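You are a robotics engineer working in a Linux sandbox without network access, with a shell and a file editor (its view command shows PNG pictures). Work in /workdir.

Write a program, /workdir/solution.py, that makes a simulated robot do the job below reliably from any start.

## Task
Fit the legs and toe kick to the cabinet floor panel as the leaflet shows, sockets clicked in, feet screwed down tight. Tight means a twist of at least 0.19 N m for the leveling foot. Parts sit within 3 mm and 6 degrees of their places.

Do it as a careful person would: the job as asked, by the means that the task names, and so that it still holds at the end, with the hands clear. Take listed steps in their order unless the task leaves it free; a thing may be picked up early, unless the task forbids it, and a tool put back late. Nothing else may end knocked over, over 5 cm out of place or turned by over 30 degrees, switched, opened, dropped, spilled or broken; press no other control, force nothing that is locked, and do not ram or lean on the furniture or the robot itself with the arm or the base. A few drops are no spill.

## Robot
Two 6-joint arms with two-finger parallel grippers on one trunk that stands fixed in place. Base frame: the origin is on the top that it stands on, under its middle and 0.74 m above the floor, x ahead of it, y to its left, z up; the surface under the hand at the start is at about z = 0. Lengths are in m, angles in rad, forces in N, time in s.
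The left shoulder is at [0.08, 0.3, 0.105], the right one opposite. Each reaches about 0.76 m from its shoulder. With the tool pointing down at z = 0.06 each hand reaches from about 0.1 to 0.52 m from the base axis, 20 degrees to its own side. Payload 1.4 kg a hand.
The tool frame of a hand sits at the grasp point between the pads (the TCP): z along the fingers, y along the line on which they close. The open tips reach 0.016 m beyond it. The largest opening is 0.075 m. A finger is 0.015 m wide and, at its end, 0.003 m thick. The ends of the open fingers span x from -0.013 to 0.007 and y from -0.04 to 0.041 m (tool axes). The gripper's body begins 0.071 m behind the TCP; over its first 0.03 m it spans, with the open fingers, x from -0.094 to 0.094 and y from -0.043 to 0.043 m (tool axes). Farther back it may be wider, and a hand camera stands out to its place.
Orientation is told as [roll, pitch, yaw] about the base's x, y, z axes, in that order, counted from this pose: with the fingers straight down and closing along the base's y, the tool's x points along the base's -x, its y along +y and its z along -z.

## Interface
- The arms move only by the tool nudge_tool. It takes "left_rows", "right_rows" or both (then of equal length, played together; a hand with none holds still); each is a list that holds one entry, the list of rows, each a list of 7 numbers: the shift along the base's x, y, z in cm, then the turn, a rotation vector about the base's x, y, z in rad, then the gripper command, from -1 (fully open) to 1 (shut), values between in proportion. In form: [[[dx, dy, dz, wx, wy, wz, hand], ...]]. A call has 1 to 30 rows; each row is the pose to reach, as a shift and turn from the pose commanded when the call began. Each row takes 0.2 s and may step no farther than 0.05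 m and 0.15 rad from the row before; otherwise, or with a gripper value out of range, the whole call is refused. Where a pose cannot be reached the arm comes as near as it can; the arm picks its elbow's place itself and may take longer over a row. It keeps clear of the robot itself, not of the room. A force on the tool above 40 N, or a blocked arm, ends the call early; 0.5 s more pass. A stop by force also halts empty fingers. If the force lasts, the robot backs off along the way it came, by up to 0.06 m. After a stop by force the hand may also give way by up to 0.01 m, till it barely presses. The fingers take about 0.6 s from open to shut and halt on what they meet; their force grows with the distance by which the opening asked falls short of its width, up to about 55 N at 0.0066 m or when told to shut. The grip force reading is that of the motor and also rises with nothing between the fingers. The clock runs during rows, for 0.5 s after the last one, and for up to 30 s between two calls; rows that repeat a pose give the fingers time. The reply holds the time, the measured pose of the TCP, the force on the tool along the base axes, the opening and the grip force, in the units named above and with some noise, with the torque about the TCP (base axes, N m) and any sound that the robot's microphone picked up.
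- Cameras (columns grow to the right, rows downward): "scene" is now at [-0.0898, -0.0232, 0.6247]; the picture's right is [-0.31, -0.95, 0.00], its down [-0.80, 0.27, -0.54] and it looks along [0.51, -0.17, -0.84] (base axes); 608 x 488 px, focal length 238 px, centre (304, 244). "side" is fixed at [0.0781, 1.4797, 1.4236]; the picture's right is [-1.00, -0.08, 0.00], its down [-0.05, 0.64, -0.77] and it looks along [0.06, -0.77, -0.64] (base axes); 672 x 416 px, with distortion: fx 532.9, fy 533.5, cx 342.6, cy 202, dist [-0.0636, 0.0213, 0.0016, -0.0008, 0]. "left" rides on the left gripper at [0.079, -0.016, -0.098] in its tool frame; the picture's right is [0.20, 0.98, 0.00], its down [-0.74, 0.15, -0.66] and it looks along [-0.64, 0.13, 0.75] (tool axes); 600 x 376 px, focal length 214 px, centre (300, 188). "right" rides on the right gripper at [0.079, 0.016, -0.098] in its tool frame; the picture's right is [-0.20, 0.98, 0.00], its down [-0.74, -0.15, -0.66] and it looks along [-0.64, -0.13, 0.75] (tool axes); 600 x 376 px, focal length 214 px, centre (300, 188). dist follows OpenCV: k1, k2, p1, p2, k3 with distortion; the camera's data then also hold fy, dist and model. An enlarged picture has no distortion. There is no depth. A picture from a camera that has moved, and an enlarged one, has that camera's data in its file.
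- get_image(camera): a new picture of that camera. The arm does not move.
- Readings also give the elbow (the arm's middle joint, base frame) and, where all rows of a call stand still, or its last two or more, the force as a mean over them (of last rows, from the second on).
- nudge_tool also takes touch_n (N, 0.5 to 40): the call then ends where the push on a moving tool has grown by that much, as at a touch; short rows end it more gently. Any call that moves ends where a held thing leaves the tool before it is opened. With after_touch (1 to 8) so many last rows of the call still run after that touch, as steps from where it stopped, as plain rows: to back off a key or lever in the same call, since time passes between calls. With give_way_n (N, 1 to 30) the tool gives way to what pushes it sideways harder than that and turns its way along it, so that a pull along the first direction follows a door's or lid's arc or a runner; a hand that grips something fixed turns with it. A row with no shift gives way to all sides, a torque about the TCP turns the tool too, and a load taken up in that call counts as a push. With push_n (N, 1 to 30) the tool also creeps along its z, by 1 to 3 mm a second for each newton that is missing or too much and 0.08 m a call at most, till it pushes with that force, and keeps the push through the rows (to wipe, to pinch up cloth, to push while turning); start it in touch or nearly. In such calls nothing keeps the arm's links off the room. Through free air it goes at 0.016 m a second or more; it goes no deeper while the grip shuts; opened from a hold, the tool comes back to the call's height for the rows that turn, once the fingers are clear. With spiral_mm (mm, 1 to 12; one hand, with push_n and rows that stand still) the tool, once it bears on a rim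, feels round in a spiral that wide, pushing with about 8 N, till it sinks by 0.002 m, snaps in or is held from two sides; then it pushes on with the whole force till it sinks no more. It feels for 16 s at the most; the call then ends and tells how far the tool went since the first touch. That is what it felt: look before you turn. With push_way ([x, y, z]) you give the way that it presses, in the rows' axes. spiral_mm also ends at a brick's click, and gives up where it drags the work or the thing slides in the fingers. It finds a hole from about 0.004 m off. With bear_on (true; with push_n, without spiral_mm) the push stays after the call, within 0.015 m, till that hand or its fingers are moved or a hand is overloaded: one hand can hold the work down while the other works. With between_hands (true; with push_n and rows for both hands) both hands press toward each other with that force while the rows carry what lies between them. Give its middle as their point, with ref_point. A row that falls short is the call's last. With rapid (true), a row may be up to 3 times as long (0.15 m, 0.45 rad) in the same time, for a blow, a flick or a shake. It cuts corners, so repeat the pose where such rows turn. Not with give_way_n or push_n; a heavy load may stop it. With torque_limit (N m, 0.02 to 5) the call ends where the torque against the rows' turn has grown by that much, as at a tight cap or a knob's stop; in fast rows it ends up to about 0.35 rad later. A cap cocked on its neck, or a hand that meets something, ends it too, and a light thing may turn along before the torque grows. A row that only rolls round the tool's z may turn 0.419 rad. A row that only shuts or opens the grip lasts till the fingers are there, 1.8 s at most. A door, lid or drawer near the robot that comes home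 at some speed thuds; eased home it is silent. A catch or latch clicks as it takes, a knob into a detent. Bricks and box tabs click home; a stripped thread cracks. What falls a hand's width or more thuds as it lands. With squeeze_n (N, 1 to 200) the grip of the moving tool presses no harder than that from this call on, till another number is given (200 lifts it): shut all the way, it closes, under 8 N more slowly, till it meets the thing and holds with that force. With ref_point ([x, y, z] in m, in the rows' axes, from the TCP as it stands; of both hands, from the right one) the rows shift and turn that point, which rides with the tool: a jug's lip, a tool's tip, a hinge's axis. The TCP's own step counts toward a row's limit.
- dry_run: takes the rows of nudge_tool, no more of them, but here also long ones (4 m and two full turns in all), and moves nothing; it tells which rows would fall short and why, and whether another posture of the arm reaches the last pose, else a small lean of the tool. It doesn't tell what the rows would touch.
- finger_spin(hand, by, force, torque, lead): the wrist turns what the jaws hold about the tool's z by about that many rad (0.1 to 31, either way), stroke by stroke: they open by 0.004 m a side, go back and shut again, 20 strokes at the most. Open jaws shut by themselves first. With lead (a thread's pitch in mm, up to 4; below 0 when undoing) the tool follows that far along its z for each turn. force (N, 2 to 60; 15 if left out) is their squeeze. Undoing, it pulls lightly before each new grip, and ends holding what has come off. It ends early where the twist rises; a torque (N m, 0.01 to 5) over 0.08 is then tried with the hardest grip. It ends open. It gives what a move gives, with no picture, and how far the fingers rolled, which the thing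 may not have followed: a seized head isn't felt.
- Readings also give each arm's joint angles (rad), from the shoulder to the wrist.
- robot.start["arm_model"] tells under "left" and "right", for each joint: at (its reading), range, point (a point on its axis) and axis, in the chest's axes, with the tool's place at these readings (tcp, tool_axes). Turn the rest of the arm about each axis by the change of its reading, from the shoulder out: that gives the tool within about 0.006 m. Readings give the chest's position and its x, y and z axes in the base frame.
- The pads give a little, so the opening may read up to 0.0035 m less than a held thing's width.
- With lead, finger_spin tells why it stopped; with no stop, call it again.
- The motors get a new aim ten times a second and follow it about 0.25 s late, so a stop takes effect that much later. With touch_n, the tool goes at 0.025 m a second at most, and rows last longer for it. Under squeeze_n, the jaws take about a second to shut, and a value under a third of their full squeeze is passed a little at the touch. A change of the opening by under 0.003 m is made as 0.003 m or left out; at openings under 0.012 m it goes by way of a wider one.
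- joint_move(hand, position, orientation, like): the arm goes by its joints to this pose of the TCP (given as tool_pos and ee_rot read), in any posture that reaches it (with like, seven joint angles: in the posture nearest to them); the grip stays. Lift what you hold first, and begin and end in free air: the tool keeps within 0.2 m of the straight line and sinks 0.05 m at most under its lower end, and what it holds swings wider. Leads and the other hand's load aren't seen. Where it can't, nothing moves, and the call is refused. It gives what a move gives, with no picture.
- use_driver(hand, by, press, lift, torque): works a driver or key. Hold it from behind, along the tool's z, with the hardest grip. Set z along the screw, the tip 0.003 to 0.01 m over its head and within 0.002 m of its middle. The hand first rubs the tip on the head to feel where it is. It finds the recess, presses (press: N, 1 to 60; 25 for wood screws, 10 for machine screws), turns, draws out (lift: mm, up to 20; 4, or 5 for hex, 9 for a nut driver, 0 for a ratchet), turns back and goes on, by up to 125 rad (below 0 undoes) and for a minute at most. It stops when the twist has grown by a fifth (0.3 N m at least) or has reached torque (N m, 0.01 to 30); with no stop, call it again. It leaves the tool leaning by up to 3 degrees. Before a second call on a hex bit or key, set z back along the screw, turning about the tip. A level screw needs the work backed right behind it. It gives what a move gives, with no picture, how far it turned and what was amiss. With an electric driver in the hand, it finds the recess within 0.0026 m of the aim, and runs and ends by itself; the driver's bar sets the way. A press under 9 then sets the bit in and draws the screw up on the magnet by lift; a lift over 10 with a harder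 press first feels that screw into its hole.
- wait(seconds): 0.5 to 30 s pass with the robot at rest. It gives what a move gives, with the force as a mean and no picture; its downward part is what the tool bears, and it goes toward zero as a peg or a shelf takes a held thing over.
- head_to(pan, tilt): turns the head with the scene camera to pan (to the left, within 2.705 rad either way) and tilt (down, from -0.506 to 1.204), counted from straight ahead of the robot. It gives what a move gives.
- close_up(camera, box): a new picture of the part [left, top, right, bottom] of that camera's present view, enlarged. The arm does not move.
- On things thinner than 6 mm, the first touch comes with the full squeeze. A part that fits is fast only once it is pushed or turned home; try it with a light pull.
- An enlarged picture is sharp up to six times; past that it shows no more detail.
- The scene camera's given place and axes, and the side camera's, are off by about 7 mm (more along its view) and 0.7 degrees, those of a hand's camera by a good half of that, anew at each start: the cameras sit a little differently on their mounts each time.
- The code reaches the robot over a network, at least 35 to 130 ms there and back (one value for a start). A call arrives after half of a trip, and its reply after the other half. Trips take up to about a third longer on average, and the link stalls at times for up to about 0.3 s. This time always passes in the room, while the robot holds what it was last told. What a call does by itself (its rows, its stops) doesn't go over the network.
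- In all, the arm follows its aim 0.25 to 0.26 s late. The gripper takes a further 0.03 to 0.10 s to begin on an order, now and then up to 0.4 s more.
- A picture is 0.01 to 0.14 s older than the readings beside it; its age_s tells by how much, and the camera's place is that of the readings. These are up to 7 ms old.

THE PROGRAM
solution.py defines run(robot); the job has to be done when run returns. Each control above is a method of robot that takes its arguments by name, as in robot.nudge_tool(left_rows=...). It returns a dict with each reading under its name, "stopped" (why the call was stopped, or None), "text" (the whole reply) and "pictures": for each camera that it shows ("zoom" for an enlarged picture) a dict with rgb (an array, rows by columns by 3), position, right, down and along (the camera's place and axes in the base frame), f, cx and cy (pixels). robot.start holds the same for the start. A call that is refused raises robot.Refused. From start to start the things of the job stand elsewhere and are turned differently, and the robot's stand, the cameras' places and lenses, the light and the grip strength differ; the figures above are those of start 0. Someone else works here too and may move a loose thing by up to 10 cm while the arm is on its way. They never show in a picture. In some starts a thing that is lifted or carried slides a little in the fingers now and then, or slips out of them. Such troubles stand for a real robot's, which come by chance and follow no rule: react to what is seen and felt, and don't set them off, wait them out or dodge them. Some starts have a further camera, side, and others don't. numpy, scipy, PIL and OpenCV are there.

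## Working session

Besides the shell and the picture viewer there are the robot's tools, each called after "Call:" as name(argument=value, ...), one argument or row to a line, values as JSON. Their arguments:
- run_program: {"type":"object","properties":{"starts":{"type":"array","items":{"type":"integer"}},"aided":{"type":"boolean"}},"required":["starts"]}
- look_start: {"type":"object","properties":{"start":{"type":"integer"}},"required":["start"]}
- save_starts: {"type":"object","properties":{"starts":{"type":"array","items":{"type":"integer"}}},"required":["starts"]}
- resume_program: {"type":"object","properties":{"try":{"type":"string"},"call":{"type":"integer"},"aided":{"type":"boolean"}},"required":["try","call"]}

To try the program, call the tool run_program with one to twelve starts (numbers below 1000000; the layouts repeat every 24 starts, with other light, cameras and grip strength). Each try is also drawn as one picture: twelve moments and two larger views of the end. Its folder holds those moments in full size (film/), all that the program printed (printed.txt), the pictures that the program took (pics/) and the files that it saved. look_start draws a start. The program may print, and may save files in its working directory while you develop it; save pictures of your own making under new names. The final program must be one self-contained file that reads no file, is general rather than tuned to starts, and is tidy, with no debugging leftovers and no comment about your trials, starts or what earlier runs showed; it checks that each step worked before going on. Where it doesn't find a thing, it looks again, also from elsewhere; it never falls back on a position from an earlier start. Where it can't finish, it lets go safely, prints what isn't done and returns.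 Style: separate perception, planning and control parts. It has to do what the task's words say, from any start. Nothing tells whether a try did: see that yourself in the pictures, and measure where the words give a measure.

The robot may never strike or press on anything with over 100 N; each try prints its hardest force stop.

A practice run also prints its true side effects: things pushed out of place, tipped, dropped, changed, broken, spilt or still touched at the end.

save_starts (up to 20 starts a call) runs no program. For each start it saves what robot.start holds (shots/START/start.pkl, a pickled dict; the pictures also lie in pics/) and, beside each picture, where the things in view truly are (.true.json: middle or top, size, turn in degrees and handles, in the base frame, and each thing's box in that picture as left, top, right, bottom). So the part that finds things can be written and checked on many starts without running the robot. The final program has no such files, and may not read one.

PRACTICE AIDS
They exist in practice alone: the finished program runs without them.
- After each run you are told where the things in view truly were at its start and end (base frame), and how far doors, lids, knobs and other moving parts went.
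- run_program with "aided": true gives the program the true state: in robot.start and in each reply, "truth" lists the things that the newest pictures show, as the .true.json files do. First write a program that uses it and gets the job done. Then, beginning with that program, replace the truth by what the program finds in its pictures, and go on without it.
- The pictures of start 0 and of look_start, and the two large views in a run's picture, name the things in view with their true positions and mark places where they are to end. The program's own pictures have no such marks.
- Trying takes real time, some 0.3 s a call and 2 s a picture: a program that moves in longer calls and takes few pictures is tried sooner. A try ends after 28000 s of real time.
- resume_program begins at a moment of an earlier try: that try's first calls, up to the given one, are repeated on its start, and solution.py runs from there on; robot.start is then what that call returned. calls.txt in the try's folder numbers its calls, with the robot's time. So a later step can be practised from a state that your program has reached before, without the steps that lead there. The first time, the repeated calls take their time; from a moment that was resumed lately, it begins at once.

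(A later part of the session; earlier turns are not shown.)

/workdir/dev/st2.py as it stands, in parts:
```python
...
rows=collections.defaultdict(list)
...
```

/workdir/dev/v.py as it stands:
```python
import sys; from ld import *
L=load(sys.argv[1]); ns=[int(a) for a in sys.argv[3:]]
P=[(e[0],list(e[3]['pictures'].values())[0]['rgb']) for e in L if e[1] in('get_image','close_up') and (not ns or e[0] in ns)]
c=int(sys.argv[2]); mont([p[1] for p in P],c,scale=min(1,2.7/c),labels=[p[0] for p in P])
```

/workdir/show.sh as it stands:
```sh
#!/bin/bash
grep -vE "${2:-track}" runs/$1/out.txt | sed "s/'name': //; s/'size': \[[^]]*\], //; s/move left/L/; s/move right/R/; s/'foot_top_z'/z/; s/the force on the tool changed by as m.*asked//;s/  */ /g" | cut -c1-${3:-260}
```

```bash
cd /workdir; grep -E "^\[(39[0-9]|40[0-5]|41[1-5]) " runs/053_start141/out.txt | grep -E "track|MOVED|try" | grep -E "toe|clip" | cut -c1-200; ./show.sh 053_start141 | sed -n '/^\[468 /,/checkpoint 5/p' | grep -v "true None" | cut -c1-230 | head -50; cd dev;  python v.py 053_start141 3 391 399 400 404 405 411 419 480 481 >/dev/null
```

```text
[391 874s]     track toe kick board q 0.64 n 206 s 3.1 d 0.18 [373  79   5] True 
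[391 874s]     track kick board clip q 0.65 n 96 s 1.6 d 0.21 [363 -36  22] True 
[399 905s]     track toe kick board q 0.61 n 85 s 2.9 d 0.17 [ 412 -183   70] True 
[399 905s]     track kick board clip q 0.45 n 95 s 3.0 d 0.31 [362 -36  22] True 
[400 907s]     track toe kick board q 0.62 n 84 s 0.2 d 0.17 [ 412 -183   70] True 
[400 907s]     track kick board clip q 0.45 n 92 s 1.4 d 0.31 [362 -36  22] True 
[404 938s]     track toe kick board q 0.34 n 88 s 2.7 d 0.17 [ 416 -173   64] False 
[404 938s]     track kick board clip q 0.47 n 99 s 3.2 d 0.30 [362 -36  22] True 
[405 941s]     track toe kick board q 0.35 n 88 s 2.9 d 0.17 [ 416 -174   64] False 
[405 941s]     track kick board clip q 0.46 n 98 s 1.8 d 0.30 [362 -36  22] True 
[405 941s]    MOVED toe kick board 0.35 [ -5.15  -7.34 -26.68 -90.44  86.91  -8.48]
[405 941s]     track toe kick board q 0.64 n 117 s 13.7 d 0.18 [ 411 -180   37] True 
[411 969s]     track toe kick board q 0.43 n 126 s 54.3 d 0.18 [ 415 -166   37] False 
[411 970s]     track kick board clip q 0.47 n 74 s 1.9 d 0.30 [362 -36  22] True 
[412 972s]    MOVED toe kick board 0.15 [   9.37   -7.66   -0.76 -120.27 -107.2    -8.83]
[412 972s]     track toe kick board q 0.73 n 117 s 16.7 d 0.17 [ 423 -172   36] True 
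[412 972s]     track kick board clip q 0.53 n 103 s 2.2 d 0.30 [362 -35  22] True 
[414 977s]     track toe kick board q 0.75 n 116 s 0.1 d 0.18 [ 419 -172   55] True 
[414 977s]     track kick board clip q 0.50 n 103 s 1.7 d 0.31 [361 -35  22] True 
[415 979s]     track toe kick board q 0.74 n 115 s 0.1 d 0.18 [ 419 -171   55] True 
[415 979s]     track kick board clip q 0.51 n 104 s 0.7 d 0.31 [362 -36  22] True 
[468 1194s] R t 782.0 tool [ 404.9 -183.7 122.9] lead [ -2 43 38 -11 27 -8] F [-5.3, -1.2, 2.7] T [0.13, -0.14, 0.02] w 0.0113 
[469 1197s] R t 783.0 tool [ 404.3 -182.6 123.2] lead [ -5 20 17 -10 9 -9] F [-1.7, 0.0, 2.4] T [0.11, -0.08, 0.04] w 0.0113 
[469 1197s] pushed 8 [-0.47 2.61 6.78 5.51 -7.74 -2.59] 
[471 1199s] at [ -0.98 7.36 -20.2 46.66 -3.46 -1.28]
[472 1214s] R t 789.0 tool [ 407. -187.8 122.1] lead [-12 -8 35 -31 -56 -23] F [0.4, -0.6, 4.5] T [0.1, 0.02, -0.17] w 0.0113 
[473 1217s] R t 790.4 tool [ 406.6 -187.3 122.7] lead [ 2 26 16 8 6 -13] F [6.6, 1.6, 3.9] T [-0.16, 0.15, -0.14] w 0.0113 
[474 1222s] R t 792.5 tool [ 406.8 -188.6 121.1] lead [ 5 -20 18 -26 -22 -12] F [-1.4, -0.5, 13.1] T [0.04, 0.09, -0.16] w 0.0113 
[475 1225s] R t 793.8 tool [ 406.8 -187.5 122. ] lead [ 2 53 54 -9 21 -13] F [0.9, -0.4, 6.3] T [-0.05, 0.08, -0.04] w 0.0113 
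[476 1228s] R t 794.7 tool [ 407.9 -188.8 121.9] lead [ 6 12 29 -11 -3 -12] F [0.6, 0.3, 3.6] T [0.05, 0.02, -0.13] w 0.0113 
[476 1228s] pushed 12 [ 3.54 -4.04 4.52 -7.32 -6.67 -17.98] 
[478 1230s] at [ 1.8 0.66 -21.79 38.67 5.19 -20.66]
[479 1244s] R t 800.7 tool [ 406.4 -190.7 120.5] lead [-23 -3 18 -20 -65 -35] F [2.2, -0.7, 6.3] T [0.13, 0.06, -0.12] w 0.0113 
[479 1244s] at [ 1. -6.36 -24.43 -15.52 7.83 -19.91]
[480 1247s] R t 802.1 tool [ 403.6 -192.3 153.9] lead [ 11 1 181 -158 -3 -10] F [-6.3, -1.7, -8.2] T [0.0, -0.09, 0.03] w 0.0113 
[483 1250s] R t 803.6 tool [ 403.5 -185.6 167.8] lead [-23 -3 49 -43 -18 -7] F [1.4, -0.8, -2.5] T [0.1, 0.06, 0.08] w 0.0113 
[483 1250s] SETBACK joint 4 at its end (1 is at the shoulder) 
[483 1250s] checkpoint 483 []
[483 1250s] SETBACK no hand can do this with the toe kick board 
[483 1250s] checkpoint 483 []
[483 1250s] SETBACK no hand can do this with the toe kick board 
[483 1250s] checkpoint 483 []
[483 1250s] SETBACK no hand can do this with the toe kick board 
[483 1250s] checkpoint 483 []
[483 1250s] SETBACK no hand can do this with the toe kick board 
[483 1250s] checkpoint 483 []
[483 1250s] SETBACK no hand can do this with the toe kick board 
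[483 1250s] checkpoint 483 []
[483 1250s] SETBACK no hand can do this with the toe kick board 
[483 1250s] checkpoint 483 []
[483 1250s] SETBACK no hand can do this with the toe kick board 
[483 1250s] checkpoint 483 []
[483 1250s] SETBACK no hand can do this with the toe kick board 
[483 1250s] checkpoint 483 []
[483 1250s] SETBACK no hand can do this with the toe kick board 
[483 1250s] checkpoint 483 []
[484 1254s] R t 806.4 tool [ 423.8 -305.9 217.8] lead [ 366 270 -205 260 79 -76] F [5.1, 0.2, 1.4] T [-0.1, 0.14, -0.01] w 0.0113 
[485 1256s] R t 808.7 tool [ 308.6 -417.1 236.1] lead [ 329 225 -137 -108 -292 -735] F [4.6, -0.9, 1.8] T [0.07, 0.0, 0.08] w 0.0113 
[486 1258s] R t 810.7 tool [ 198.4 -473.6 208.7] lead [ 395 171 -234 3 -143 -422] F [5.3, -6.2, 5.9] T [0.07, 0.33, 0.49] w 0.0115 the right upper arm leant on something, up to 6 N
[487 1259s] R t 811.5 tool [ 196.8 -477.1 208. ] lead [ 5 -2 -3 7 -11 19] F [-0.9, 0.7, -3.6] T [-0.1, 0.05, 0.1] w 0.0115 ANCHOR the right upper arm leant on something, up to 5 N
```

View /workdir/pics/a.png

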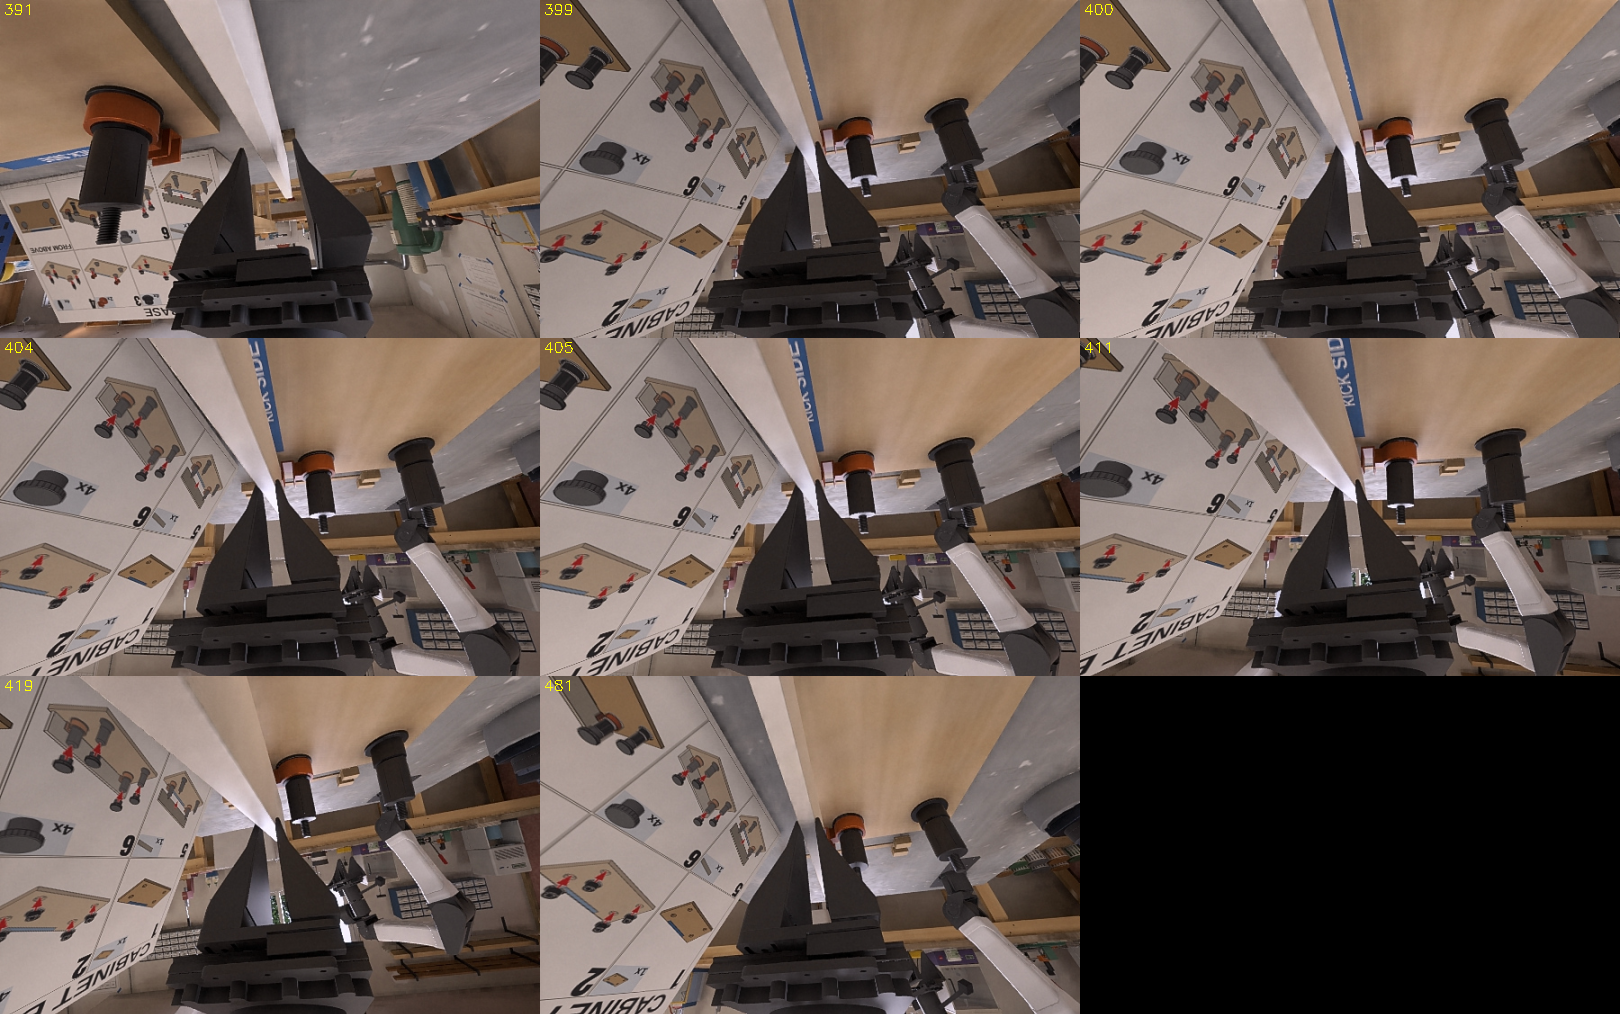

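```bash
cd /workdir; cat src/55_scene.py
```

```text
# ======================================================================================
# Perception: the scene, and what one picture tells about it
# ======================================================================================

CELL = 0.04
CELLS = np.array(list(itertools.product(np.arange(-0.1, 0.66, CELL), np.arange(-0.7, 0.71, CELL), [0.0])))
FIT_FLOOR = variances([0.15 * MM] * 3, [0.12 * DEG] * 3)


def lying(sideways, turn):
    """The spread of a pose that rests on a level surface."""
    return variances(sideways, sideways, 0.3 * MM, 0.2 * DEG, 0.2 * DEG, turn)


class Scene:
    def __init__(self, start):
        self.estimate = Filter()
        self.arms = {hand: ArmModel(hand, start, self.estimate) for hand in HANDS}
        self.things = [Thing(kind, self.estimate) for kind in KINDS for _ in range(kind.count)]
        self.panel, self.board, self.leaflet = self.things[:3]
        self.calibrated, self.empty_stands, self.hunches, self.glimpses = False, [], [], {}
        self.viewpoints, self.refusals = ({hand: [] for hand in HANDS} for _ in range(2))
        self.random, self.whim = np.random.default_rng(0), 0.0

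    def all(self, kind):
        return [thing for thing in self.things if thing.kind is kind]

    def known(self):
        return [thing for thing in self.things if thing.known]

    def missing(self):
        return [thing for thing in self.things if thing.pose.value is None]

    def blank(self, kind):
        return next((thing for thing in self.missing() if thing.kind is kind), None)

    def loose(self, kind):
        return [thing for thing in self.all(kind) if thing.known and not thing.fitted]

    def likely_cells(self):
        """What is missing most likely lies where it was last seen, where there was a hunch, or near its fellows."""
        kinds = {thing.kind for thing in self.missing()}
        leads = [(thing.last_seen, 0.11, 10) for thing in self.missing() if thing.last_seen is not None]
        leads += [(place, 0.04, 10) for kind, place, _ in self.hunches if kind in kinds and self.is_vacant(place, kind)]
        leads += [(thing.frame[:3, 3], 0.18, 4) for kind in kinds for thing in self.loose(kind)]
        bumps = [weight * np.exp(-(length(CELLS - place) / width) ** 2) for place, width, weight in leads]
        return 1 + np.max(bumps + [np.zeros(len(CELLS))], axis=0)

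    def floor(self, point, kind):
        """The height at which a part of this kind rests there."""
        if self.panel.known and PANEL.shape.distance(apply(inverse(self.panel.frame), point))[0] < 1 * MM:
            return PANEL_TOP
        return FIXTURE_FLOOR if kind in STANDS else 0.0

    def bodies(self, but=()):
        """The shape and pose of everything on the table that is known."""
        stands = [(STANDS[thing.kind], thing.frame) for thing in self.known() if thing.in_stand] + self.empty_stands
        return [(thing.shape, thing.frame) for thing in self.known() if thing not in but] + stands

    def blockers(self, arm, camera, but=None):
        """What may stand in a hand camera's sight: shapes, their poses in the camera's frame, and margins."""
        tool, view = inverse(arm.mount.value), inverse(camera)
        fingers = [(FINGERS[side], tool @ shift(y=side * arm.opening / 2), 1.5 * MM) for side in FINGERS]
        margins = {PANEL.shape: -0.5 * MM, STANDS[POST]: -6 * MM, STANDS[BOARD]: -4 * MM}
        bodies = [(shape, view @ frame, margins.get(shape, 1 * MM)) for shape, frame in self.bodies([but])]
        return [(PALM, tool, 2 * MM)] + fingers + bodies

    def cells_in_sight(self, arm, camera, picture):
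        """For each cell of the table, how much of a part on it would show, if it is near and steeply seen."""
        near = (length(CELLS - camera[:3, 3]) < 0.5) & (length(CELLS[:, :2] - camera[:2, 3]) < 1.7 * camera[2, 3])
        points = (CELLS[near, None] + np.vstack([ring(0.025, 0.02, 4), 0.04 * Z])).reshape(-1, 3)
        share = np.zeros(len(CELLS))
        shown = EdgeFit(picture, None, self.blockers(arm, camera)).unblocked(apply(inverse(camera), points))
        share[near] = shown.reshape(-1, 5).mean(axis=1)
        return share

    def is_free(self, point, room, kind):
        """Whether there is this much room round a point, but for the stands that this kind of part may be in."""
        bodies = [(shape, frame) for shape, frame in self.bodies() if shape is not STANDS.get(kind)]
        return all(shape.distance(apply(inverse(frame), point))[0] > room for shape, frame in bodies)

    def is_vacant(self, place, kind):
        """Whether a small part can stand there, as far as is known."""
        return self.is_free(place + 0.028 * Z, 0.011, kind)


class View:
    """One picture from a hand's camera."""

    def __init__(self, scene, hand, data):
        self.scene, self.arm = scene, scene.arms[hand]
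        self.picture = Picture.of(data, self.arm.colour_gains)
        self.arm.read(self.arm.chain.backward(camera_pose(data) @ inverse(self.arm.read_mount)))

    @property
    def camera(self):
        return self.arm.frame @ self.arm.mount.value

    def fit(self, shape, thing=None, picture=None):
        return EdgeFit(picture or self.picture, shape, self.scene.blockers(self.arm, self.camera, thing))

    def predict(self, thing):
        return self.arm.camera().inverse() @ thing.belief()

    def prior(self, thing):
        belief = self.predict(thing)
        return belief.frame, self.scene.estimate.spread_of(belief)

    def accept(self, thing, match):
        """Takes a match into the filter; a distant or poor one counts for less."""
        thing.misses, thing.sightings = 0, thing.sightings + 1
        doubt = 20 if thing.kind is LEAFLET else 1 if match.quality > 0.5 else 4
        doubt *= max(1, length(match.frame[:3, 3]) / 0.22)
        self.scene.estimate.correct(lambda: self.predict(thing), match, doubt ** 2 * FIT_FLOOR)

    def calibrate_mount(self):
        """The fingers show in every picture, and so tell how the camera sits on the hand."""
        eye = self.arm.read_mount[:3, 3]

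        def predict():
            return self.arm.mount.belief().inverse() @ Belief(shift(*eye))

        fit = EdgeFit(self.picture, finger_edges(self.arm.opening, eye))
        match = fit.best(predict().frame, self.scene.estimate.spread_of(predict()))
        note("mount", self.arm.hand, match and match.quality)  #DEV
        if match and match.quality > 0.45:
            self.scene.estimate.correct(predict, match, variances([0.5 * MM] * 3, [0.2 * DEG] * 3))

    def balance_colours(self):
        """The fingers are grey, and so tell the camera's colour cast."""
        colours = self.picture.colours_at(apply(inverse(self.arm.mount.value), finger_patches(self.arm.opening))) + 1
        gains = FINGER_TINT / np.median(colours / colours[:, 1:2], axis=0)
        self.arm.colour_gains *= gains / gains.mean()

    def track(self, thing, leeway=1.0):
        """Refits a known thing, which may have moved by so many times its leeway.

        Returns whether it was seen, or None if the picture can't tell.
        """
        frame, spread = self.prior(thing)
        fit, small = self.fit(thing.shape, thing), thing.shape.radius < 0.1
        size = self.picture.focal * thing.shape.radius / length(apply(frame, thing.shape.middle)[0])
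        shown = len(fit.edges(frame, most=10 ** 4))
        share = shown / max(1, len(thing.shape.edges_from(inverse(frame)[:3, 3])))
        if size < 15 or shown < 25 or share < (0.4 if small else 0.1):
            return None
        match = fit.best(frame, spread)
        seen = bool(match and match.quality > (0.36 if small else 0.5) and match.surprise < 30)
        if leeway and (not seen or match.quality < 0.6):
            slope, extra = self.predict(thing).slope[:, thing.pose.span], leeway ** 2 * thing.leeway()
            other = fit.best(frame, spread + slope @ extra @ slope.T)
            to_beat = max(0.48 if small else 0.58, match.quality + 0.09 if seen else 0)
            if other and other.count > (80 if thing.kind is PANEL else 45) and other.quality > to_beat:
                note("   MOVED", thing.kind.name, match and round(match.quality, 2), 1e3 * difference(self.camera @ other.frame, thing.frame))  #DEV
                thing.loosen(extra)
                if thing.kind is PANEL:  # either it has moved, or the arm is not where it was reckoned to be
                    self.arm.doubt((length(other.frame[:3, 3] - frame[:3, 3]) / 0.014) ** 2)
                match, seen = other, True
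        note_fit("track", self, thing, match, seen)  #DEV
        if seen:
            self.accept(thing, match)
        elif share > (0.7 if small else 0.3) and size > 22:
            thing.misses += 1
        return seen

    def track_all(self, subject=None):
        """Refits the panel, the small parts and the subject, from near to far.  Other fitted parts stay put."""
        eye = self.camera[:3, 3]
        things = [thing for thing in self.scene.known() if thing is subject or thing.kind not in (LEAFLET, BOARD)]
        things.sort(key=lambda thing: (thing.kind is not PANEL, length(thing.frame[:3, 3] - eye)))
        return {thing: self.track(thing, leeway=float(thing is subject or not thing.fitted)) for thing in things}

    def find_spin(self, thing):
        """Finds how a part is turned about its own axis, once its place is known."""
        frame, fit = self.predict(thing).frame, self.fit(thing.kind.shape, thing)
        turn = fit.slot_spin(frame) if thing.kind is CLIP else fit.best_spin(frame, thing.kind.period)
        note("spin", thing.kind.name, turn and round(turn / DEG), getattr(fit, "scores", ""))  #DEV
        if turn is not None and (abs(turn) > 7 * DEG or not thing.spin_known):
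            thing.pose.value, thing.spin_known = thing.pose.value @ spin(turn), True
            axis = np.r_[0, 0, 0, thing.pose.value[:3, 2]]
            thing.loosen(np.outer(axis, axis) * (5 * DEG) ** 2)
            self.track(thing)

    def try_pose(self, thing, frame, spread, parent=None):
        thing.put(parent, frame, spread)
        match = self.fit(thing.shape, thing).best(*self.prior(thing))
        thing.put(None, None, 0 * spread)
        return match

    def adopt(self, thing, frame, spread, match, parent=None):
        thing.put(parent, frame, spread)
        thing.in_stand = thing.kind in STANDS and abs(frame[2, 3] - FIXTURE_FLOOR) < 2 * MM
        self.accept(thing, match)
        note_fit("FOUND", self, thing, match, True)  #DEV
        if thing.kind is CLIP:
            self.find_spin(thing)

    def find_panel(self):
        panel, blue, spread = self.scene.panel, self.picture.blue_only(), lying(0.02, 6 * DEG)
        tries = []
        for frame in scan_label(blue, self.camera):
            panel.put(None, frame, spread)
            guess, prior = self.prior(panel)
            rough = self.fit(PANEL.probe, panel, blue).best(guess, prior)
            if rough and rough.quality > 0.3:
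                narrowed = np.linalg.inv(np.linalg.inv(prior) + 0.05 * rough.information)
                match = self.fit(PANEL.shape, panel).best(rough.frame, narrowed)
                tries += [(match, frame)] if match else []
                note_fit("try", self, panel, match, None)  #DEV
            panel.put(None, None, 0 * spread)
        match, frame = max(tries, key=lambda item: item[0].quality, default=(None, None))
        if match and match.quality > 0.55 and match.count > 150:
            self.adopt(panel, frame, spread, match)

    def is_paper(self, match):
        """Whether a mostly colourless sheet shows where the leaflet was matched."""
        across, up = np.meshgrid(np.linspace(-0.19, 0.19, 14), np.linspace(0.06, 0.9, 10))
        points = apply(match.frame, np.outer(across, Y) + np.outer(up, SHEET_RISE))
        points = points[self.fit(LEAFLET.shape).unblocked(points)]
        if len(points) < 20:
            return False
        colours = self.picture.colours_at(points)
        return np.mean(np.ptp(colours, axis=1) < 0.3 * (colours.max(axis=1) + 10)) > 0.65

    def bears_out(self, kind, match, within):
        """Notes a match as a hunch, and returns whether a picture from elsewhere gave the same one."""
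        place, eye = (self.camera @ match.frame)[:3, 3], self.camera[:3, 3]
        self.scene.hunches.append((kind, place, eye))
        return any(kind is sort and length(place - there) < within and length(eye - seen_from) > 0.05
                   for sort, there, seen_from in self.scene.hunches)

    def find_long(self, thing, rails, least_count, least_quality):
        """Looks for a big thing along the picture's straight lines.

        Unless one of its ends shows, that is only a glimpse.  Other edges may mimic it, so it is mostly seen twice.
        """
        def inside(point):
            return 0 < point[0] < 0.7 and abs(point[1]) < 0.7 and self.scene.is_free(point, 0.01, thing.kind)

        def plausible(frame):
            faces_robot = thing.kind is BOARD or frame[:2, 0] @ frame[:2, 3] > 0.6 * length(frame[:2, 3])
            spine = thing.shape.middle * (1, 0, 0.2) + np.outer(np.linspace(-0.17, 0.17, 7), Y)
            return faces_robot and all(self.scene.is_free(point, 0.005, thing.kind) for point in apply(frame, spine))

        def convinces(match):
            good = match and match.count >= least_count and match.quality > least_quality
            return good and length(match.frame[:3, 3]) < 0.5 and (thing.kind is BOARD or self.is_paper(match))

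        fit, tries = self.fit(thing.shape), []
        for frame in itertools.islice(filter(plausible, scan_lines(fit, self.camera, rails, inside)[:40]), 6):
            spread = variances(0.015, 0.015, 0.5 * MM, 0.3 * DEG, 0.3 * DEG, 2.5 * DEG)
            spread[3:, 3:] += np.outer(frame[:3, 1], frame[:3, 1]) * (0.1 * lean(frame)) ** 2
            match = self.try_pose(thing, frame, spread)
            note_fit("try", self, thing, match, None, frame)  #DEV
            if convinces(match):
                self.scene.glimpses[thing] = self.camera @ match.frame
                edges = fit.edges(match.frame)
                ends = edges[abs(edges[:, 4]) < 0.5]
                if len(ends) >= 12 and self.picture.agreement(match.frame[None], ends, 1.0).mean() > 0.55:
                    tries.append((match, frame, spread))
        match, frame, spread = max(tries, key=lambda item: item[0].quality, default=(None, None, None))
        clear = match and thing.kind is BOARD and match.quality > 0.75 and length(match.frame[:3, 3]) < 0.45
        if match and self.bears_out(thing.kind, match, 0.025) or clear:
            self.adopt(thing, frame, spread, match)

    def colour_fits(self, kind, frame):
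        """Clips are orange, feet are grey, and sockets and posts are black."""
        radius, height = {SOCKET: (0.018, SOCKET_HEIGHT), CLIP: (0.0225, 0.022), POST: (0.012, POST_SHOULDER),
                          FOOT: (0.015, FOOT_HEIGHT)}[kind]
        red, green, blue = colour = np.median(self.picture.colours_at(apply(frame, ring(radius, height, 16))), axis=0)
        around = np.median(self.picture.colours_at(apply(frame, ring(0.05, 0, 24))), axis=0)
        orange, darkness = (red - green) / (red + green + 10), colour.mean() / (around.mean() + 1)
        self.colour = np.round([orange, darkness, (red - blue) / (red + blue + 10)], 2)  #DEV
        if kind is CLIP:
            return orange > 0.17
        return orange < 0.17 and (darkness > 0.55 if kind is FOOT else darkness < 1.5)

    def find_small(self, cells):
        spread, tries = lying(6 * MM, 0.5 * DEG), []
        for kind in (SOCKET, CLIP, POST, FOOT):
            blank = self.scene.blank(kind)
            if blank is None:
                continue
            centres = [cell + self.scene.floor(cell, kind) * Z for cell in cells]
            frames = scan_patches(self.fit(kind.probe), self.camera, [pose()], centres, CELL)
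            frames = [shift(*frame[:2, 3], self.scene.floor(frame[:3, 3] * (1, 1, 0), kind)) for frame in frames]
            frames = [frame for frame in frames if self.scene.is_vacant(frame[:3, 3], kind)]
            for frame in apart(frames, 0.012)[:8]:
                match = self.try_pose(blank, frame, spread)
                if match and match.count > 44 and match.quality > 0.43 and self.colour_fits(kind, match.frame):
                    tries.append((match, frame, kind))
                note_fit("try", self, blank, match, getattr(self, "colour", None), frame)  #DEV
        for match, frame, kind in sorted(tries, key=lambda item: -item[0].quality):
            blank = self.scene.blank(kind)
            if blank is None or not self.scene.is_vacant((self.camera @ match.frame)[:3, 3], kind):
                continue
            clear = match.quality > 0.53 and match.count > 50 and length(match.frame[:3, 3]) < 0.43
            if self.bears_out(kind, match, 8 * MM) or clear:
                self.adopt(blank, frame, spread, match)

    def find_in_seat(self, kind, place):
        """A part that was dropped may have fallen into this place on the panel."""
        thing, panel = self.scene.blank(kind), self.scene.panel
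        if thing is None or thing.last_seen is None or not panel.known:
            return
        lengthwise = (10 if kind is BOARD else 1.5) * MM
        spread = variances(1.5 * MM, lengthwise, 4 * MM, 1.5 * DEG, 3 * DEG, 0.5 * DEG)
        match = self.try_pose(thing, place, spread, panel)
        note_fit("seat", self, thing, match, None)  #DEV
        if match and match.count > 50 and match.quality > 0.58 and length(match.frame[:3, 3]) < 0.43:
            if kind is BOARD or self.colour_fits(kind, match.frame):
                self.adopt(thing, place, spread, match, panel)

    def find_missing(self):
        """Looks for all that is not known yet, and returns which cells were searched."""
        scene = self.scene
        if not scene.panel.known:
            self.find_panel()
        in_sight = scene.cells_in_sight(self.arm, self.camera, self.picture)
        if not scene.calibrated:
            return in_sight > 0.9
        if not scene.board.known:
            tilts = [0.0] if scene.board.last_seen is None else [0.0, BOARD_PLAY, -BOARD_PLAY]
            self.find_long(scene.board, [board_rail(tilt) for tilt in tilts], 130, 0.62)
        if scene.panel.known and not scene.leaflet.known:
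            self.find_long(scene.leaflet, [(pose(), 0.002)], 70, 0.68)
        self.find_small(CELLS[in_sight > 0.3])
        return scene.cells_in_sight(self.arm, self.camera, self.picture) > 0.9


def board_rail(tilt):
    """The board in its stands, tipped so far and with an upper edge over the y axis; and that edge's height."""
    rest = pose(rot(tilt * Y), (FIXTURE_FLOOR + abs(np.sin(tilt)) * BOARD_THICKNESS / 2) * Z)
    edge = apply(rest, BOARD_HEIGHT * Z - BOARD_THICKNESS / 2 * X)[0]
    return shift(-edge[0]) @ rest, edge[2]


def apart(frames, distance):
    kept = []
    for frame in frames:
        if all(length(frame[:3, 3] - other[:3, 3]) > distance for other in kept):
            kept.append(frame)
    return kept
```

```bash
cd /workdir; cat src/50_filter.py
```

```text
# ======================================================================================
# Perception: one Kalman filter for the poses of all things and the errors of both arms
# ======================================================================================

STATE_SIZE = 2 * 29 + 6 * sum(kind.count for kind in KINDS)


def lever(arm):
    """How a step of a frame shows at a point that lies this far from its origin."""
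    return np.block([[np.eye(3), np.cross(arm, np.eye(3))], [np.zeros((3, 3)), np.eye(3)]])


def turned(rotation):
    return np.kron(np.eye(2), rotation)


class Belief:
    """A pose, and how it changes with the filter's state."""

    def __init__(self, frame, slope=None):
        self.frame, self.slope = frame, np.zeros((6, STATE_SIZE)) if slope is None else slope

    def __matmul__(self, other):
        frame = self.frame @ other.frame
        slope = lever(frame[:3, 3] - self.frame[:3, 3]) @ self.slope + turned(self.frame[:3, :3]) @ other.slope
        return Belief(frame, slope)

    def inverse(self):
        back = inverse(self.frame)
        return Belief(back, -turned(back[:3, :3]) @ lever(-self.frame[:3, 3]) @ self.slope)


class Unknown:
    """A pose or a vector in the filter's state."""

    def __init__(self, span):
        self.span, self.value = span, None

    def belief(self):
        return Belief(self.value, np.eye(6, STATE_SIZE, self.span.start))

    def move(self, step):
        if self.value is not None:
            self.value = nudged(self.value, step) if self.value.ndim == 2 else self.value + step


class Filter:
    def __init__(self):
        self.spread, self.unknowns = np.zeros((STATE_SIZE, STATE_SIZE)), []

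    def unknown(self, value=None, spread=np.zeros((6, 6))):
        first = self.unknowns[-1].span.stop if self.unknowns else 0
        self.unknowns.append(Unknown(slice(first, first + len(spread))))
        self.reset(self.unknowns[-1], value, spread)
        return self.unknowns[-1]

    def reset(self, unknown, value, spread):
        unknown.value = value
        self.loosen(unknown, spread, keep=0.0)

    def loosen(self, unknown, spread, keep=1.0):
        self.spread[unknown.span] *= keep
        self.spread[:, unknown.span] *= keep
        self.spread[unknown.span, unknown.span] += spread

    def save(self):
        return [unknown.value for unknown in self.unknowns], self.spread.copy()

    def restore(self, saved):
        self.spread = saved[1].copy()
        for unknown, value in zip(self.unknowns, saved[0]):
            unknown.value = value

    def spread_of(self, belief):
        return belief.slope @ self.spread @ belief.slope.T

    def correct(self, predict, match, floor):
        """Takes in a match of the pose that predict() gives; no picture tells it better than the floor."""
        soften = np.linalg.inv(np.eye(6) + match.information @ floor)
        information, pull, moved = soften @ match.information, soften @ match.pull, np.zeros(STATE_SIZE)
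        for _ in range(2):
            belief = predict()
            cross = self.spread @ belief.slope.T
            gain = cross @ np.linalg.inv(np.eye(6) + information @ belief.slope @ cross)
            step = gain @ (pull - information @ (difference(belief.frame, match.frame) - belief.slope @ moved))
            for unknown in self.unknowns:
                unknown.move((step - moved)[unknown.span])
            moved = step
        self.spread -= gain @ information @ cross.T
        self.spread = (self.spread + self.spread.T) / 2


def camera_pose(data):
    return pose(nearest_rotation(np.transpose([data["right"], data["down"], data["along"]])), data["position"])


class ArmModel:
    """Where an arm's tool and camera truly are, given the joint angles that it reads."""

    BASE = variances([7 * MM] * 3, [1.0 * DEG] * 3)
    BENDS = variances([0.8 * DEG] * 3, [2.5 * DEG] * 3, np.array([0.06, 0.08, 0.35, 0.35, 0.35]) * DEG)
    JITTER = variances([0.5 * MM] * 3, [0.12 * DEG] * 3)
    known = True

    def __init__(self, hand, start, estimate):
        self.hand, self.estimate = hand, estimate
        self.chain = Chain(start["arm_model"][hand], start["chest position"])
        self.angles, self.opening = self.chain.start, start[hand + "_width"]
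        self.stand, self.colour_gains = shift(*self.chain.base), np.ones(3)
        self.read_mount = inverse(self.chain.forward(self.angles)) @ camera_pose(start["pictures"][hand])
        axes, mount_spread = turned(self.read_mount[:3, :3]), variances(3 * MM, 3 * MM, 5.5 * MM, [0.3 * DEG] * 3)
        self.base = estimate.unknown(self.stand, self.BASE)
        self.bends = estimate.unknown(np.zeros(11), self.BENDS)
        self.jitter = estimate.unknown(pose(), self.JITTER)
        self.mount = estimate.unknown(self.read_mount, axes @ mount_spread @ axes.T)

    def read(self, angles):
        """Takes a new reading.  The error that the model leaves out fades and renews as the arm moves."""
        keep = np.exp(-length(angles - self.angles) / 0.5)
        self.angles, self.jitter.value = angles, nudged(pose(), keep * difference(self.jitter.value, pose()))
        self.estimate.loosen(self.jitter, (1 - keep ** 2) * self.JITTER, keep)

    def doubt(self, share):
        """Gives up this share of what was learnt about the arm, and trusts its present posture far less."""
        for unknown, spread in ((self.base, self.BASE), (self.bends, self.BENDS), (self.jitter, 200 * self.JITTER)):
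            self.estimate.loosen(unknown, min(1, share) ** 2 * spread)

    def bend(self, angles):
        return self.bends.value[:6] + np.r_[0, self.bends.value[6:]] * self.chain.weight_torques(angles)

    def frames(self, angles):
        """The true tool poses and joint places for postures as they are read."""
        tools, _, joints = self.chain.frames(angles + self.bend(angles))
        placed = self.base.value @ inverse(self.stand)
        return placed @ tools @ self.jitter.value, apply(placed, joints)

    def postures(self, tools):
        """The joint angles that are read when the tool is truly at these poses."""
        bent = self.chain.backward(self.stand @ inverse(self.base.value) @ tools @ inverse(self.jitter.value))
        return bent - self.bend(bent - self.bends.value[:6])

    @property
    def frame(self):
        return self.frames(self.angles)[0]

    def belief(self):
        tool, axes, joints = self.chain.frames(self.angles + self.bend(self.angles))
        per_joint = np.c_[np.cross(axes, tool[:3, 3] - joints), axes].T
        arm = Belief(tool)
        arm.slope[:, self.bends.span] = np.c_[per_joint, (per_joint * self.chain.weight_torques(self.angles))[:, 1:]]
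        return self.base.belief() @ Belief(inverse(self.stand)) @ arm @ self.jitter.belief()

    def camera(self):
        return self.belief() @ self.mount.belief()


class Thing:
    """One part.  Its pose is kept relative to what carries it: the room, the panel or a hand."""

    def __init__(self, kind, estimate):
        self.kind, self.estimate, self.pose = kind, estimate, estimate.unknown()
        self.last_seen, self.sightings = None, 0
        self.forget()

    def put(self, parent, frame, spread):
        """Sets the pose in the parent's frame; the spread is given in that frame's axes."""
        self.parent, self.misses, self.in_stand = parent, 0, False
        self.estimate.reset(self.pose, frame, spread)

    def forget(self):
        if self.known and (self.sightings > 2 or self.kind is BOARD):
            self.last_seen = self.frame[:3, 3] * (1, 1, 0)
        self.put(None, None, np.zeros((6, 6)))
        self.sightings = 0
        self.fitted, self.spin_known = False, self.kind not in (SOCKET, CLIP, POST)

    def loosen(self, spread):
        self.estimate.loosen(self.pose, spread)

    def leeway(self):
        """The spread by which it may have been pushed about, or have slid in the fingers."""
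        if self.held:
            pivot = lever(self.pose.value[:3, 3] - PAD)
            return pivot @ variances(4 * MM, 0.4 * MM, 4 * MM, 1.2 * DEG, 7 * DEG, 4 * DEG) @ pivot.T
        rocking = (2 * MM, 1.5 * DEG, 1.5 * DEG) if self.fitted else (0.2 * MM, 0.1 * DEG, 0.1 * DEG)
        return variances(4 * MM, 4 * MM, rocking, (1.5 if self.shape.radius > 0.1 else 6) * DEG)

    @property
    def held(self):
        return isinstance(self.parent, ArmModel)

    @property
    def known(self):
        return self.pose.value is not None and (self.parent is None or self.parent.known)

    @property
    def shape(self):
        return self.kind.shape if self.spin_known else self.kind.probe

    @property
    def frame(self):
        return self.pose.value if self.parent is None else self.parent.frame @ self.pose.value

    def belief(self):
        return self.pose.belief() if self.parent is None else self.parent.belief() @ self.pose.belief()
```

```bash
cd /workdir; for r in runs/049_* runs/050_* runs/052_* runs/053_*; do echo "$(basename $r) $(grep -h 'CARRY.*toe kick' $r/out.txt | head -1 | awk '{print $4}') $(grep -h 'FITTED toe' $r/out.txt | sed 's/.*board//; s/  */ /g' | tr '\n' ' ') | $(grep -h 'MOVED toe' $r/out.txt | wc -l)"; done | cut -c1-220; cat src/40_vision.py | sed -n '/^class EdgeFit/,/def best_spin/p'
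```

```text
049_start100 right  [ 0.36 1.03 -2.35 -0.3 56.32 0.29]  | 0
049_start101 right  [-0.49 0.14 -1.96 -1.85 57.9 -0.87]  | 0
049_start102 right  [ 0.04 -0.35 -2.12 -0.53 53.48 0.88]  | 0
049_start103 right  [ 0.03 0.81 -2.21 -0.58 55.77 -0.7 ]  | 0
049_start104 right  [ 1.31 -1.29 -2.6 -0.26 55.44 -0.46]  | 1
049_start105 right  [ 0.32 -0.06 -2.19 1.41 57.73 0.27]  | 0
049_start106 right  [ 0.3 -0.87 -2.52 0.82 60.45 1.22]  | 0
049_start107 left  [-0. -1.02 -1.98 -0.95 54.74 1.59]  | 0
049_start108 right  [-0.04 1.47 -1.8 -1.49 58.2 -1.23]  [ 0.39 -2.03 -2.44 0.27 59.35 4.35]  [-0.61 1.86 -1.74 -0.15 52.23 3.15]  [ 0.08 -1.1 -2.28 -1.32 57.12 0.68]  | 0
049_start109 right  [-1.18 1.62 -1.85 -1.16 56.58 -1.12]  [-0.42 0.33 -2.09 -1.49 58.8 1. ]  | 0
049_start110 right  [ 0.13 -0.65 -1.68 1.22 49.34 0.88]  | 0
049_start111 right  [ 0.29 -1.6 -2.56 -0.16 57.08 -0.66]  [ 0.36 -0.23 -2.33 -0.11 57.29 1.06]  | 0
050_start112 right  [ 0.38 -3.01 -2.85 -1.66 56.57 -0.49]  [-0.22 0. -2.73 -0.39 57.71 -0.08]  | 0
050_start113 right  [ 0.06 -0.61 -1.79 -0.08 52. 0.01]  | 0
050_start114 right  [ 0.49 -0.33 -2.72 -1.08 63.07 -0.26]  | 0
050_start115 right  [ 0.4 1.01 -2.12 -0.27 54.13 -0.04]  | 0
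050_start116 right  [ 0.01 -0.45 -2.66 -1.3 56.1 1.46]  | 0
050_start117 right  [ 1.17 1.16 -2.26 1.56 56.34 0.79]  | 0
050_start118 right  [ 0.8 -1.37 -3.02 -0.13 61.39 -0.77]  | 0
050_start119 right  [ 0.57 0.92 -2.26 -0.54 54.21 -0.76]  | 0
050_start120 right  [-0.46 2.62 -3.45 18.17 95.1 23.02]  [ 2.24 -1.85 -4.57 -4.6 75.47 -0.44]  [ 2.63 -0.2 -5.37 -10.04 76.8 -8.27]  | 9
050_start121 right  [ 0.42 1.31 -1.9 -2.28 49.5 -1.09]  | 0
050_start122 right  [-0.25 -1.48 -1.81 -0.69 54.85 1.89]  | 0
050_start123 right  [ 0.22 -4.78 -2.49 -0.47 59.53 0.6 ]  [ 0.59 -0.34 -2.8 -0.68 58.75 -1.85]  | 1
052_start112 right  [ 0.76 -1.19 -2.82 -0.1 60.27 1.68]  | 0
052_start120 right  [-0.51 -0.1 -2.31 0.44 56.56 0.8 ]  | 0
052_start122 right  | 2
052_start125 right  [ 0.21 -0.91 -2.42 0.23 57.98 1.7 ]  | 0
052_start126 right  [-0.17 0.58 -2.28 -0.38 51.61 1.99]  | 0
052_start127 right  [ 0.56 -0.98 -3.06 -0.36 60.38 2.98]  | 0
052_start128 right  [ 0.41 0.31 -2.13 -1.27 54.39 2.61]  | 1
052_start129 right  [-0.06 0.9 -2. 1.22 56.78 0.71]  | 0
052_start130 right  [ 0.26 -2.62 -2.76 -0.61 59.28 0.89]  [ 0.23 -0.91 -2.23 -0.26 54.93 -0.01]  | 0
052_start131 left  [ 0.57 -0.54 -1.88 -1.48 50.22 0.01]  | 0
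052_start132 right  [-0.53 -0.22 -1.8 0.35 51.73 0.63]  | 0
053_start133 right  [-0.35 1.09 -2.52 0.05 55.38 0.6 ]  | 0
053_start134 right  [ 0.05 1.29 -2.31 -0.48 61.22 0.94]  | 0
053_start135 right  [-0.33 1.68 -1.86 0.44 53.01 1.15]  [ 0.01 -1.62 -1.74 -0.23 51.55 1.2 ]  [-0.2 -0.43 -2.55 0.81 59.53 0.93]  | 0
053_start136 right  [ 0.15 2.4 -2.43 -1.04 58.43 -0.37]  [ 0.74 0.24 -3. -1.92 56.32 0.73]  | 1
053_start137   | 0
053_start138 right  [ 0.29 2.64 -2.92 -0.54 56.89 -0.25]  [ 0.39 -0.32 -2.41 0.81 56.22 0.08]  | 0
053_start139 right  [ 0.4 -1.74 -2.77 -0.81 62.34 1.4 ]  [-0.97 -5.04 -1.77 -0.24 57.97 1.74]  [ 0.49 -0.96 -2.4 -0.33 61.29 0.94]  | 2
053_start140 right  [ 0.27 -0.11 -1.99 0.88 57.73 -0.61]  | 0
053_start141 right  | 3
053_start142 right  [ 0.23 -2.99 -2.14 -0.69 53.33 1.5 ]  [-0.1 0.24 -2.45 -0.32 57.27 2.67]  | 0
053_start144 right  [ 0.25 0.18 -2.23 1.3 60.9 0.9 ]  | 0
class EdgeFit:
    """Fits one shape to one picture.  Blockers are (shape, pose, margin) of what may stand in front of it."""

    def __init__(self, picture, shape, blockers=()):
        self.picture, self.shape, self.blockers = picture, shape, blockers

    def unblocked(self, points):
        seen = self.picture.shows(points)
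        for shape, frame, margin in self.blockers:
            if not seen.any():
                break
            middle = apply(frame, shape.middle)[0]
            if length(np.cross(points[seen], middle) / length(points[seen])[:, None]).min() < shape.radius + margin:
                back = inverse(frame)
                seen[seen] = ~shape.hides(back[:3, 3], apply(back, points[seen]), margin)
        return seen

    def edges(self, frame, most=260):
        edges = self.shape.edges_from(inverse(frame)[:3, 3])
        edges = edges[self.unblocked(apply(frame, edges[:, :3]))]
        return edges[np.linspace(0, len(edges) - 1, min(most, len(edges))).astype(int)]

    def quality(self, frame, blur=1.0):
        edges = self.edges(frame)
        return (self.picture.agreement(frame[None], edges, blur).mean(), len(edges)) if len(edges) else (0.0, 0)

    def gradients(self, frame, points, normals):
        """How far each sample moves along its normal, in pixels, per unit step of the pose."""
        sideways = np.c_[normals, -(normals * points[:, :2]).sum(axis=1) / points[:, 2]]
        sideways *= self.picture.focal / points[:, 2:]
        return np.c_[sideways, np.cross(points - frame[:3, 3], sideways)]

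    def search(self, guess, spread, keep=4):
        """Promising poses within the prior, by sampling it ever more finely."""
        edges = self.edges(guess, 120)
        points, _, along = self.picture.trace(guess, edges)
        gradients = self.gradients(guess, points, np.c_[along[:, 1], -along[:, 0]])
        blur = np.sqrt(np.mean(np.sum(gradients @ spread * gradients, axis=1)))
        if blur < 1.0:
            return [guess]
        random, root, width = np.random.default_rng(0), np.linalg.cholesky(spread), 1.2
        parents, count = np.zeros((1, 6)), int(np.clip(150 * blur, 400, 2500))
        while True:
            draws = parents[np.arange(count) % len(parents)]
            draws[len(parents):] += width * random.normal(size=(count - len(parents), 6))
            level = float(np.clip(np.round(0.3 * blur * width), 1, 8))
            scores = self.picture.agreement(nudged(guess, draws @ root.T), edges, level).mean(axis=1)
            parents = draws[np.argsort(0.002 * np.sum(draws ** 2, axis=1) - scores)[:count // 16]]
            width *= 0.55
            if blur * width < 0.6:
                break
        chosen = []
        for step in parents @ root.T:
            if len(chosen) < keep and all(np.abs(gradients @ (step - other)).mean() > 1.5 for other in chosen):
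                chosen.append(step)
        return [nudged(guess, step) for step in chosen]

    def refine(self, frame, guess, spread):
        prior = np.linalg.inv(spread)
        for reach in (5, 3, 2):
            edges = self.edges(frame)
            if len(edges) < 12:
                return None
            points, pixels, along = self.picture.trace(frame, edges)
            normals, offsets = self.picture.crossings(pixels, along, reach)
            gradients = self.gradients(frame, points, normals)
            noise = (0.4 ** 2 + (0.15 * MM * self.picture.focal / points[:, 2]) ** 2) * max(1.0, len(edges) / 40)
            away, step = difference(frame, guess), np.zeros(6)
            for _ in range(4):
                errors = offsets - (gradients @ step)[:, None]
                errors = errors[np.arange(len(edges)), np.abs(errors).argmin(axis=1)]
                weights = 1 / (1 + (errors / (0.45 * reach)) ** 2) ** 2 / noise
                errors = np.where(np.isfinite(errors), errors, 0)
                information, pull = (gradients.T * weights) @ gradients, gradients.T @ (weights * errors)
                change = np.linalg.solve(information + prior, pull - prior @ (away + step))
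                step += change
            frame = nudged(frame, step)
        away = difference(frame, guess)
        return Match(frame, information, pull - information @ change, *self.quality(frame), away @ prior @ away)

    def best(self, guess, spread):
        if len(self.edges(guess)) < 12:
            return None
        spread = spread + variances([0.02 * MM] * 3, [0.01 * DEG] * 3)
        matches = [self.refine(start, guess, spread) for start in [guess] + self.search(guess, spread)]
        return max(filter(None, matches), key=lambda match: match.merit, default=None)

    def best_spin(self, frame, period):
```

```bash
cd /workdir/dev; cat >> st2.py <<'E'
if len(sys.argv)==1:
    g=collections.defaultdict(list)
    for run,hand,lean,seq in rows['kick board clip']:
        k=(hand,)+tuple(np.round(np.array(lean.split(),float)).astype(int))
        g[k].append(' '.join('%.1f'%-e[1][2] if e[0]=='at' else 'P' for e in seq)[:22])
    for k in sorted(g): print(k[0],*map(int,k[1:]),'|'.join(g[k])[:200])
E
python st2.py
```

```text
left -8 -29 -29 0.8 1.7 16.9 P|-0.1 0.7 12.6 P|2.1 10.3 10.3 P|-0.7 0.5 11.4 P
left -5 -30 -20 1.4 1.6 12.5 P
left -5 -20 -30 1.0 1.7 13.3 P|1.1 1.8 12.6 P|0.2 0.6 10.8 P|0.7 1.3 12.8 P|2.1 2.8 12.0 P|0.7 0.9 10.8 P|0.6 1.4 12.4 P|1.4 1.9 13.4 P|0.8 1.5 13.0 P
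left -3 -20 -20 1.1 1.6 13.3 P|1.6 2.1 14.8 P|1.1 1.8 13.8 P|0.9 1.4 14.7 P
left -2 -20 -10 1.0 1.6 12.3 P
left -2 -10 -20 1.4 2.1 11.4 P|1.1 2.6 2.9 P 2.3 P 2.|0.8 1.2 12.2 P|1.4 2.0 14.0 P|0.6 1.7 15.4 P|5.5 5.5 5.5 P|0.9 1.7 14.4 P|0.9 2.3 13.8 P|5.7 5.7 5.7 P|1.0 2.0 12.1 P|1.1 1.9 15.0 P|7.2 7.2 7.2 P|0.4 1.2 12.2 P|
left -1 -10 -10 1.1 1.9 13.2 P|0.7 1.9 14.2 P|0.6 1.5 13.5 P|1.4 2.9 15.1 P|1.2 2.4 13.5 P
left 0 -10 0 -0.0 -0.0 7.6 P|0.8 0.8 8.7 P
left 0 0 20 0.9 1.0 7.2 P
left 2 -10 20 0.7 0.5 0.3 0.3 0.7 0.
left 26 7 -148 1.4 2.2 2.5 P|1.7 2.9 3.0 P 2.5 1.5 
right -26 7 148 2.4 3.2 3.1 P 2.9 P 3.|1.1 7.0 7.0 P
right -3 -20 -20 2.4 6.6 6.6 P|1.8 6.3 6.3 P|0.8 5.2 5.2 P
right -2 -10 -20 1.7 6.3 6.3 P
right -1 -10 -10 1.3 1.3 7.7 P
right 0 -10 0 1.0 1.0 6.9 P|1.9 6.6 6.6 P
right 0 0 -20 0.6 0.6 6.2 P|2.5 7.9 7.9 P|0.7 1.0 6.0 P|0.2 0.7 1.0 1.0 1.3 1.|0.8 1.1 1.5 1.5 1.0 1.|1.1 5.5 5.5 P|0.6 0.7 8.3 P|0.5 0.7 5.6 P|0.8 1.2 7.9 P|1.9 6.1 6.1 P|1.6 6.7 6.7 P|1.1 7.7 7.7 P
right 0 0 -10 0.3 0.6 8.2 P|1.1 1.1 8.3 P
right 0 0 0 -0.3 0.8 1.1 1.1 1.2 1|0.7 0.9 6.1 P|1.0 1.3 7.3 P
right 0 0 10 2.8 7.6 7.6 P|0.0 0.4 8.2 P|0.9 1.1 1.0 1.0 1.0 1.|0.7 1.0 8.6 P|2.8 7.7 7.7 P|1.9 6.6 6.6 P|0.7 1.1 1.4 1.4 0.7 1.|0.8 1.1 8.2 P|1.1 1.2 7.5 P
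right 0 0 20 1.1 1.3 7.5 P|-0.1 -0.0 5.7 P|-0.5 -0.5 5.3 P|-0.6 4.7 4.7 P|1.2 7.7 7.7 P|1.1 6.7 6.7 P|1.9 6.9 6.9 P|0.7 1.9 6.6 P|0.8 1.2 8.4 P|0.8 0.8 6.1 P|0.9 1.0 7.0 P|1.1 1.6 8.9 P|0.9 1.2 8.0 P
right 1 -10 10 -1.2 4.5 4.5 P
right 2 -10 20 0.9 1.5 6.7 P|0.8 6.6 6.6 P
right 5 -30 20 -0.3 0.0 7.0 P
right 8 -29 29 2.2 5.2 5.2 P|1.3 5.1 5.1 P
right 10 -39 29 2.9 7.7 7.7 P
```

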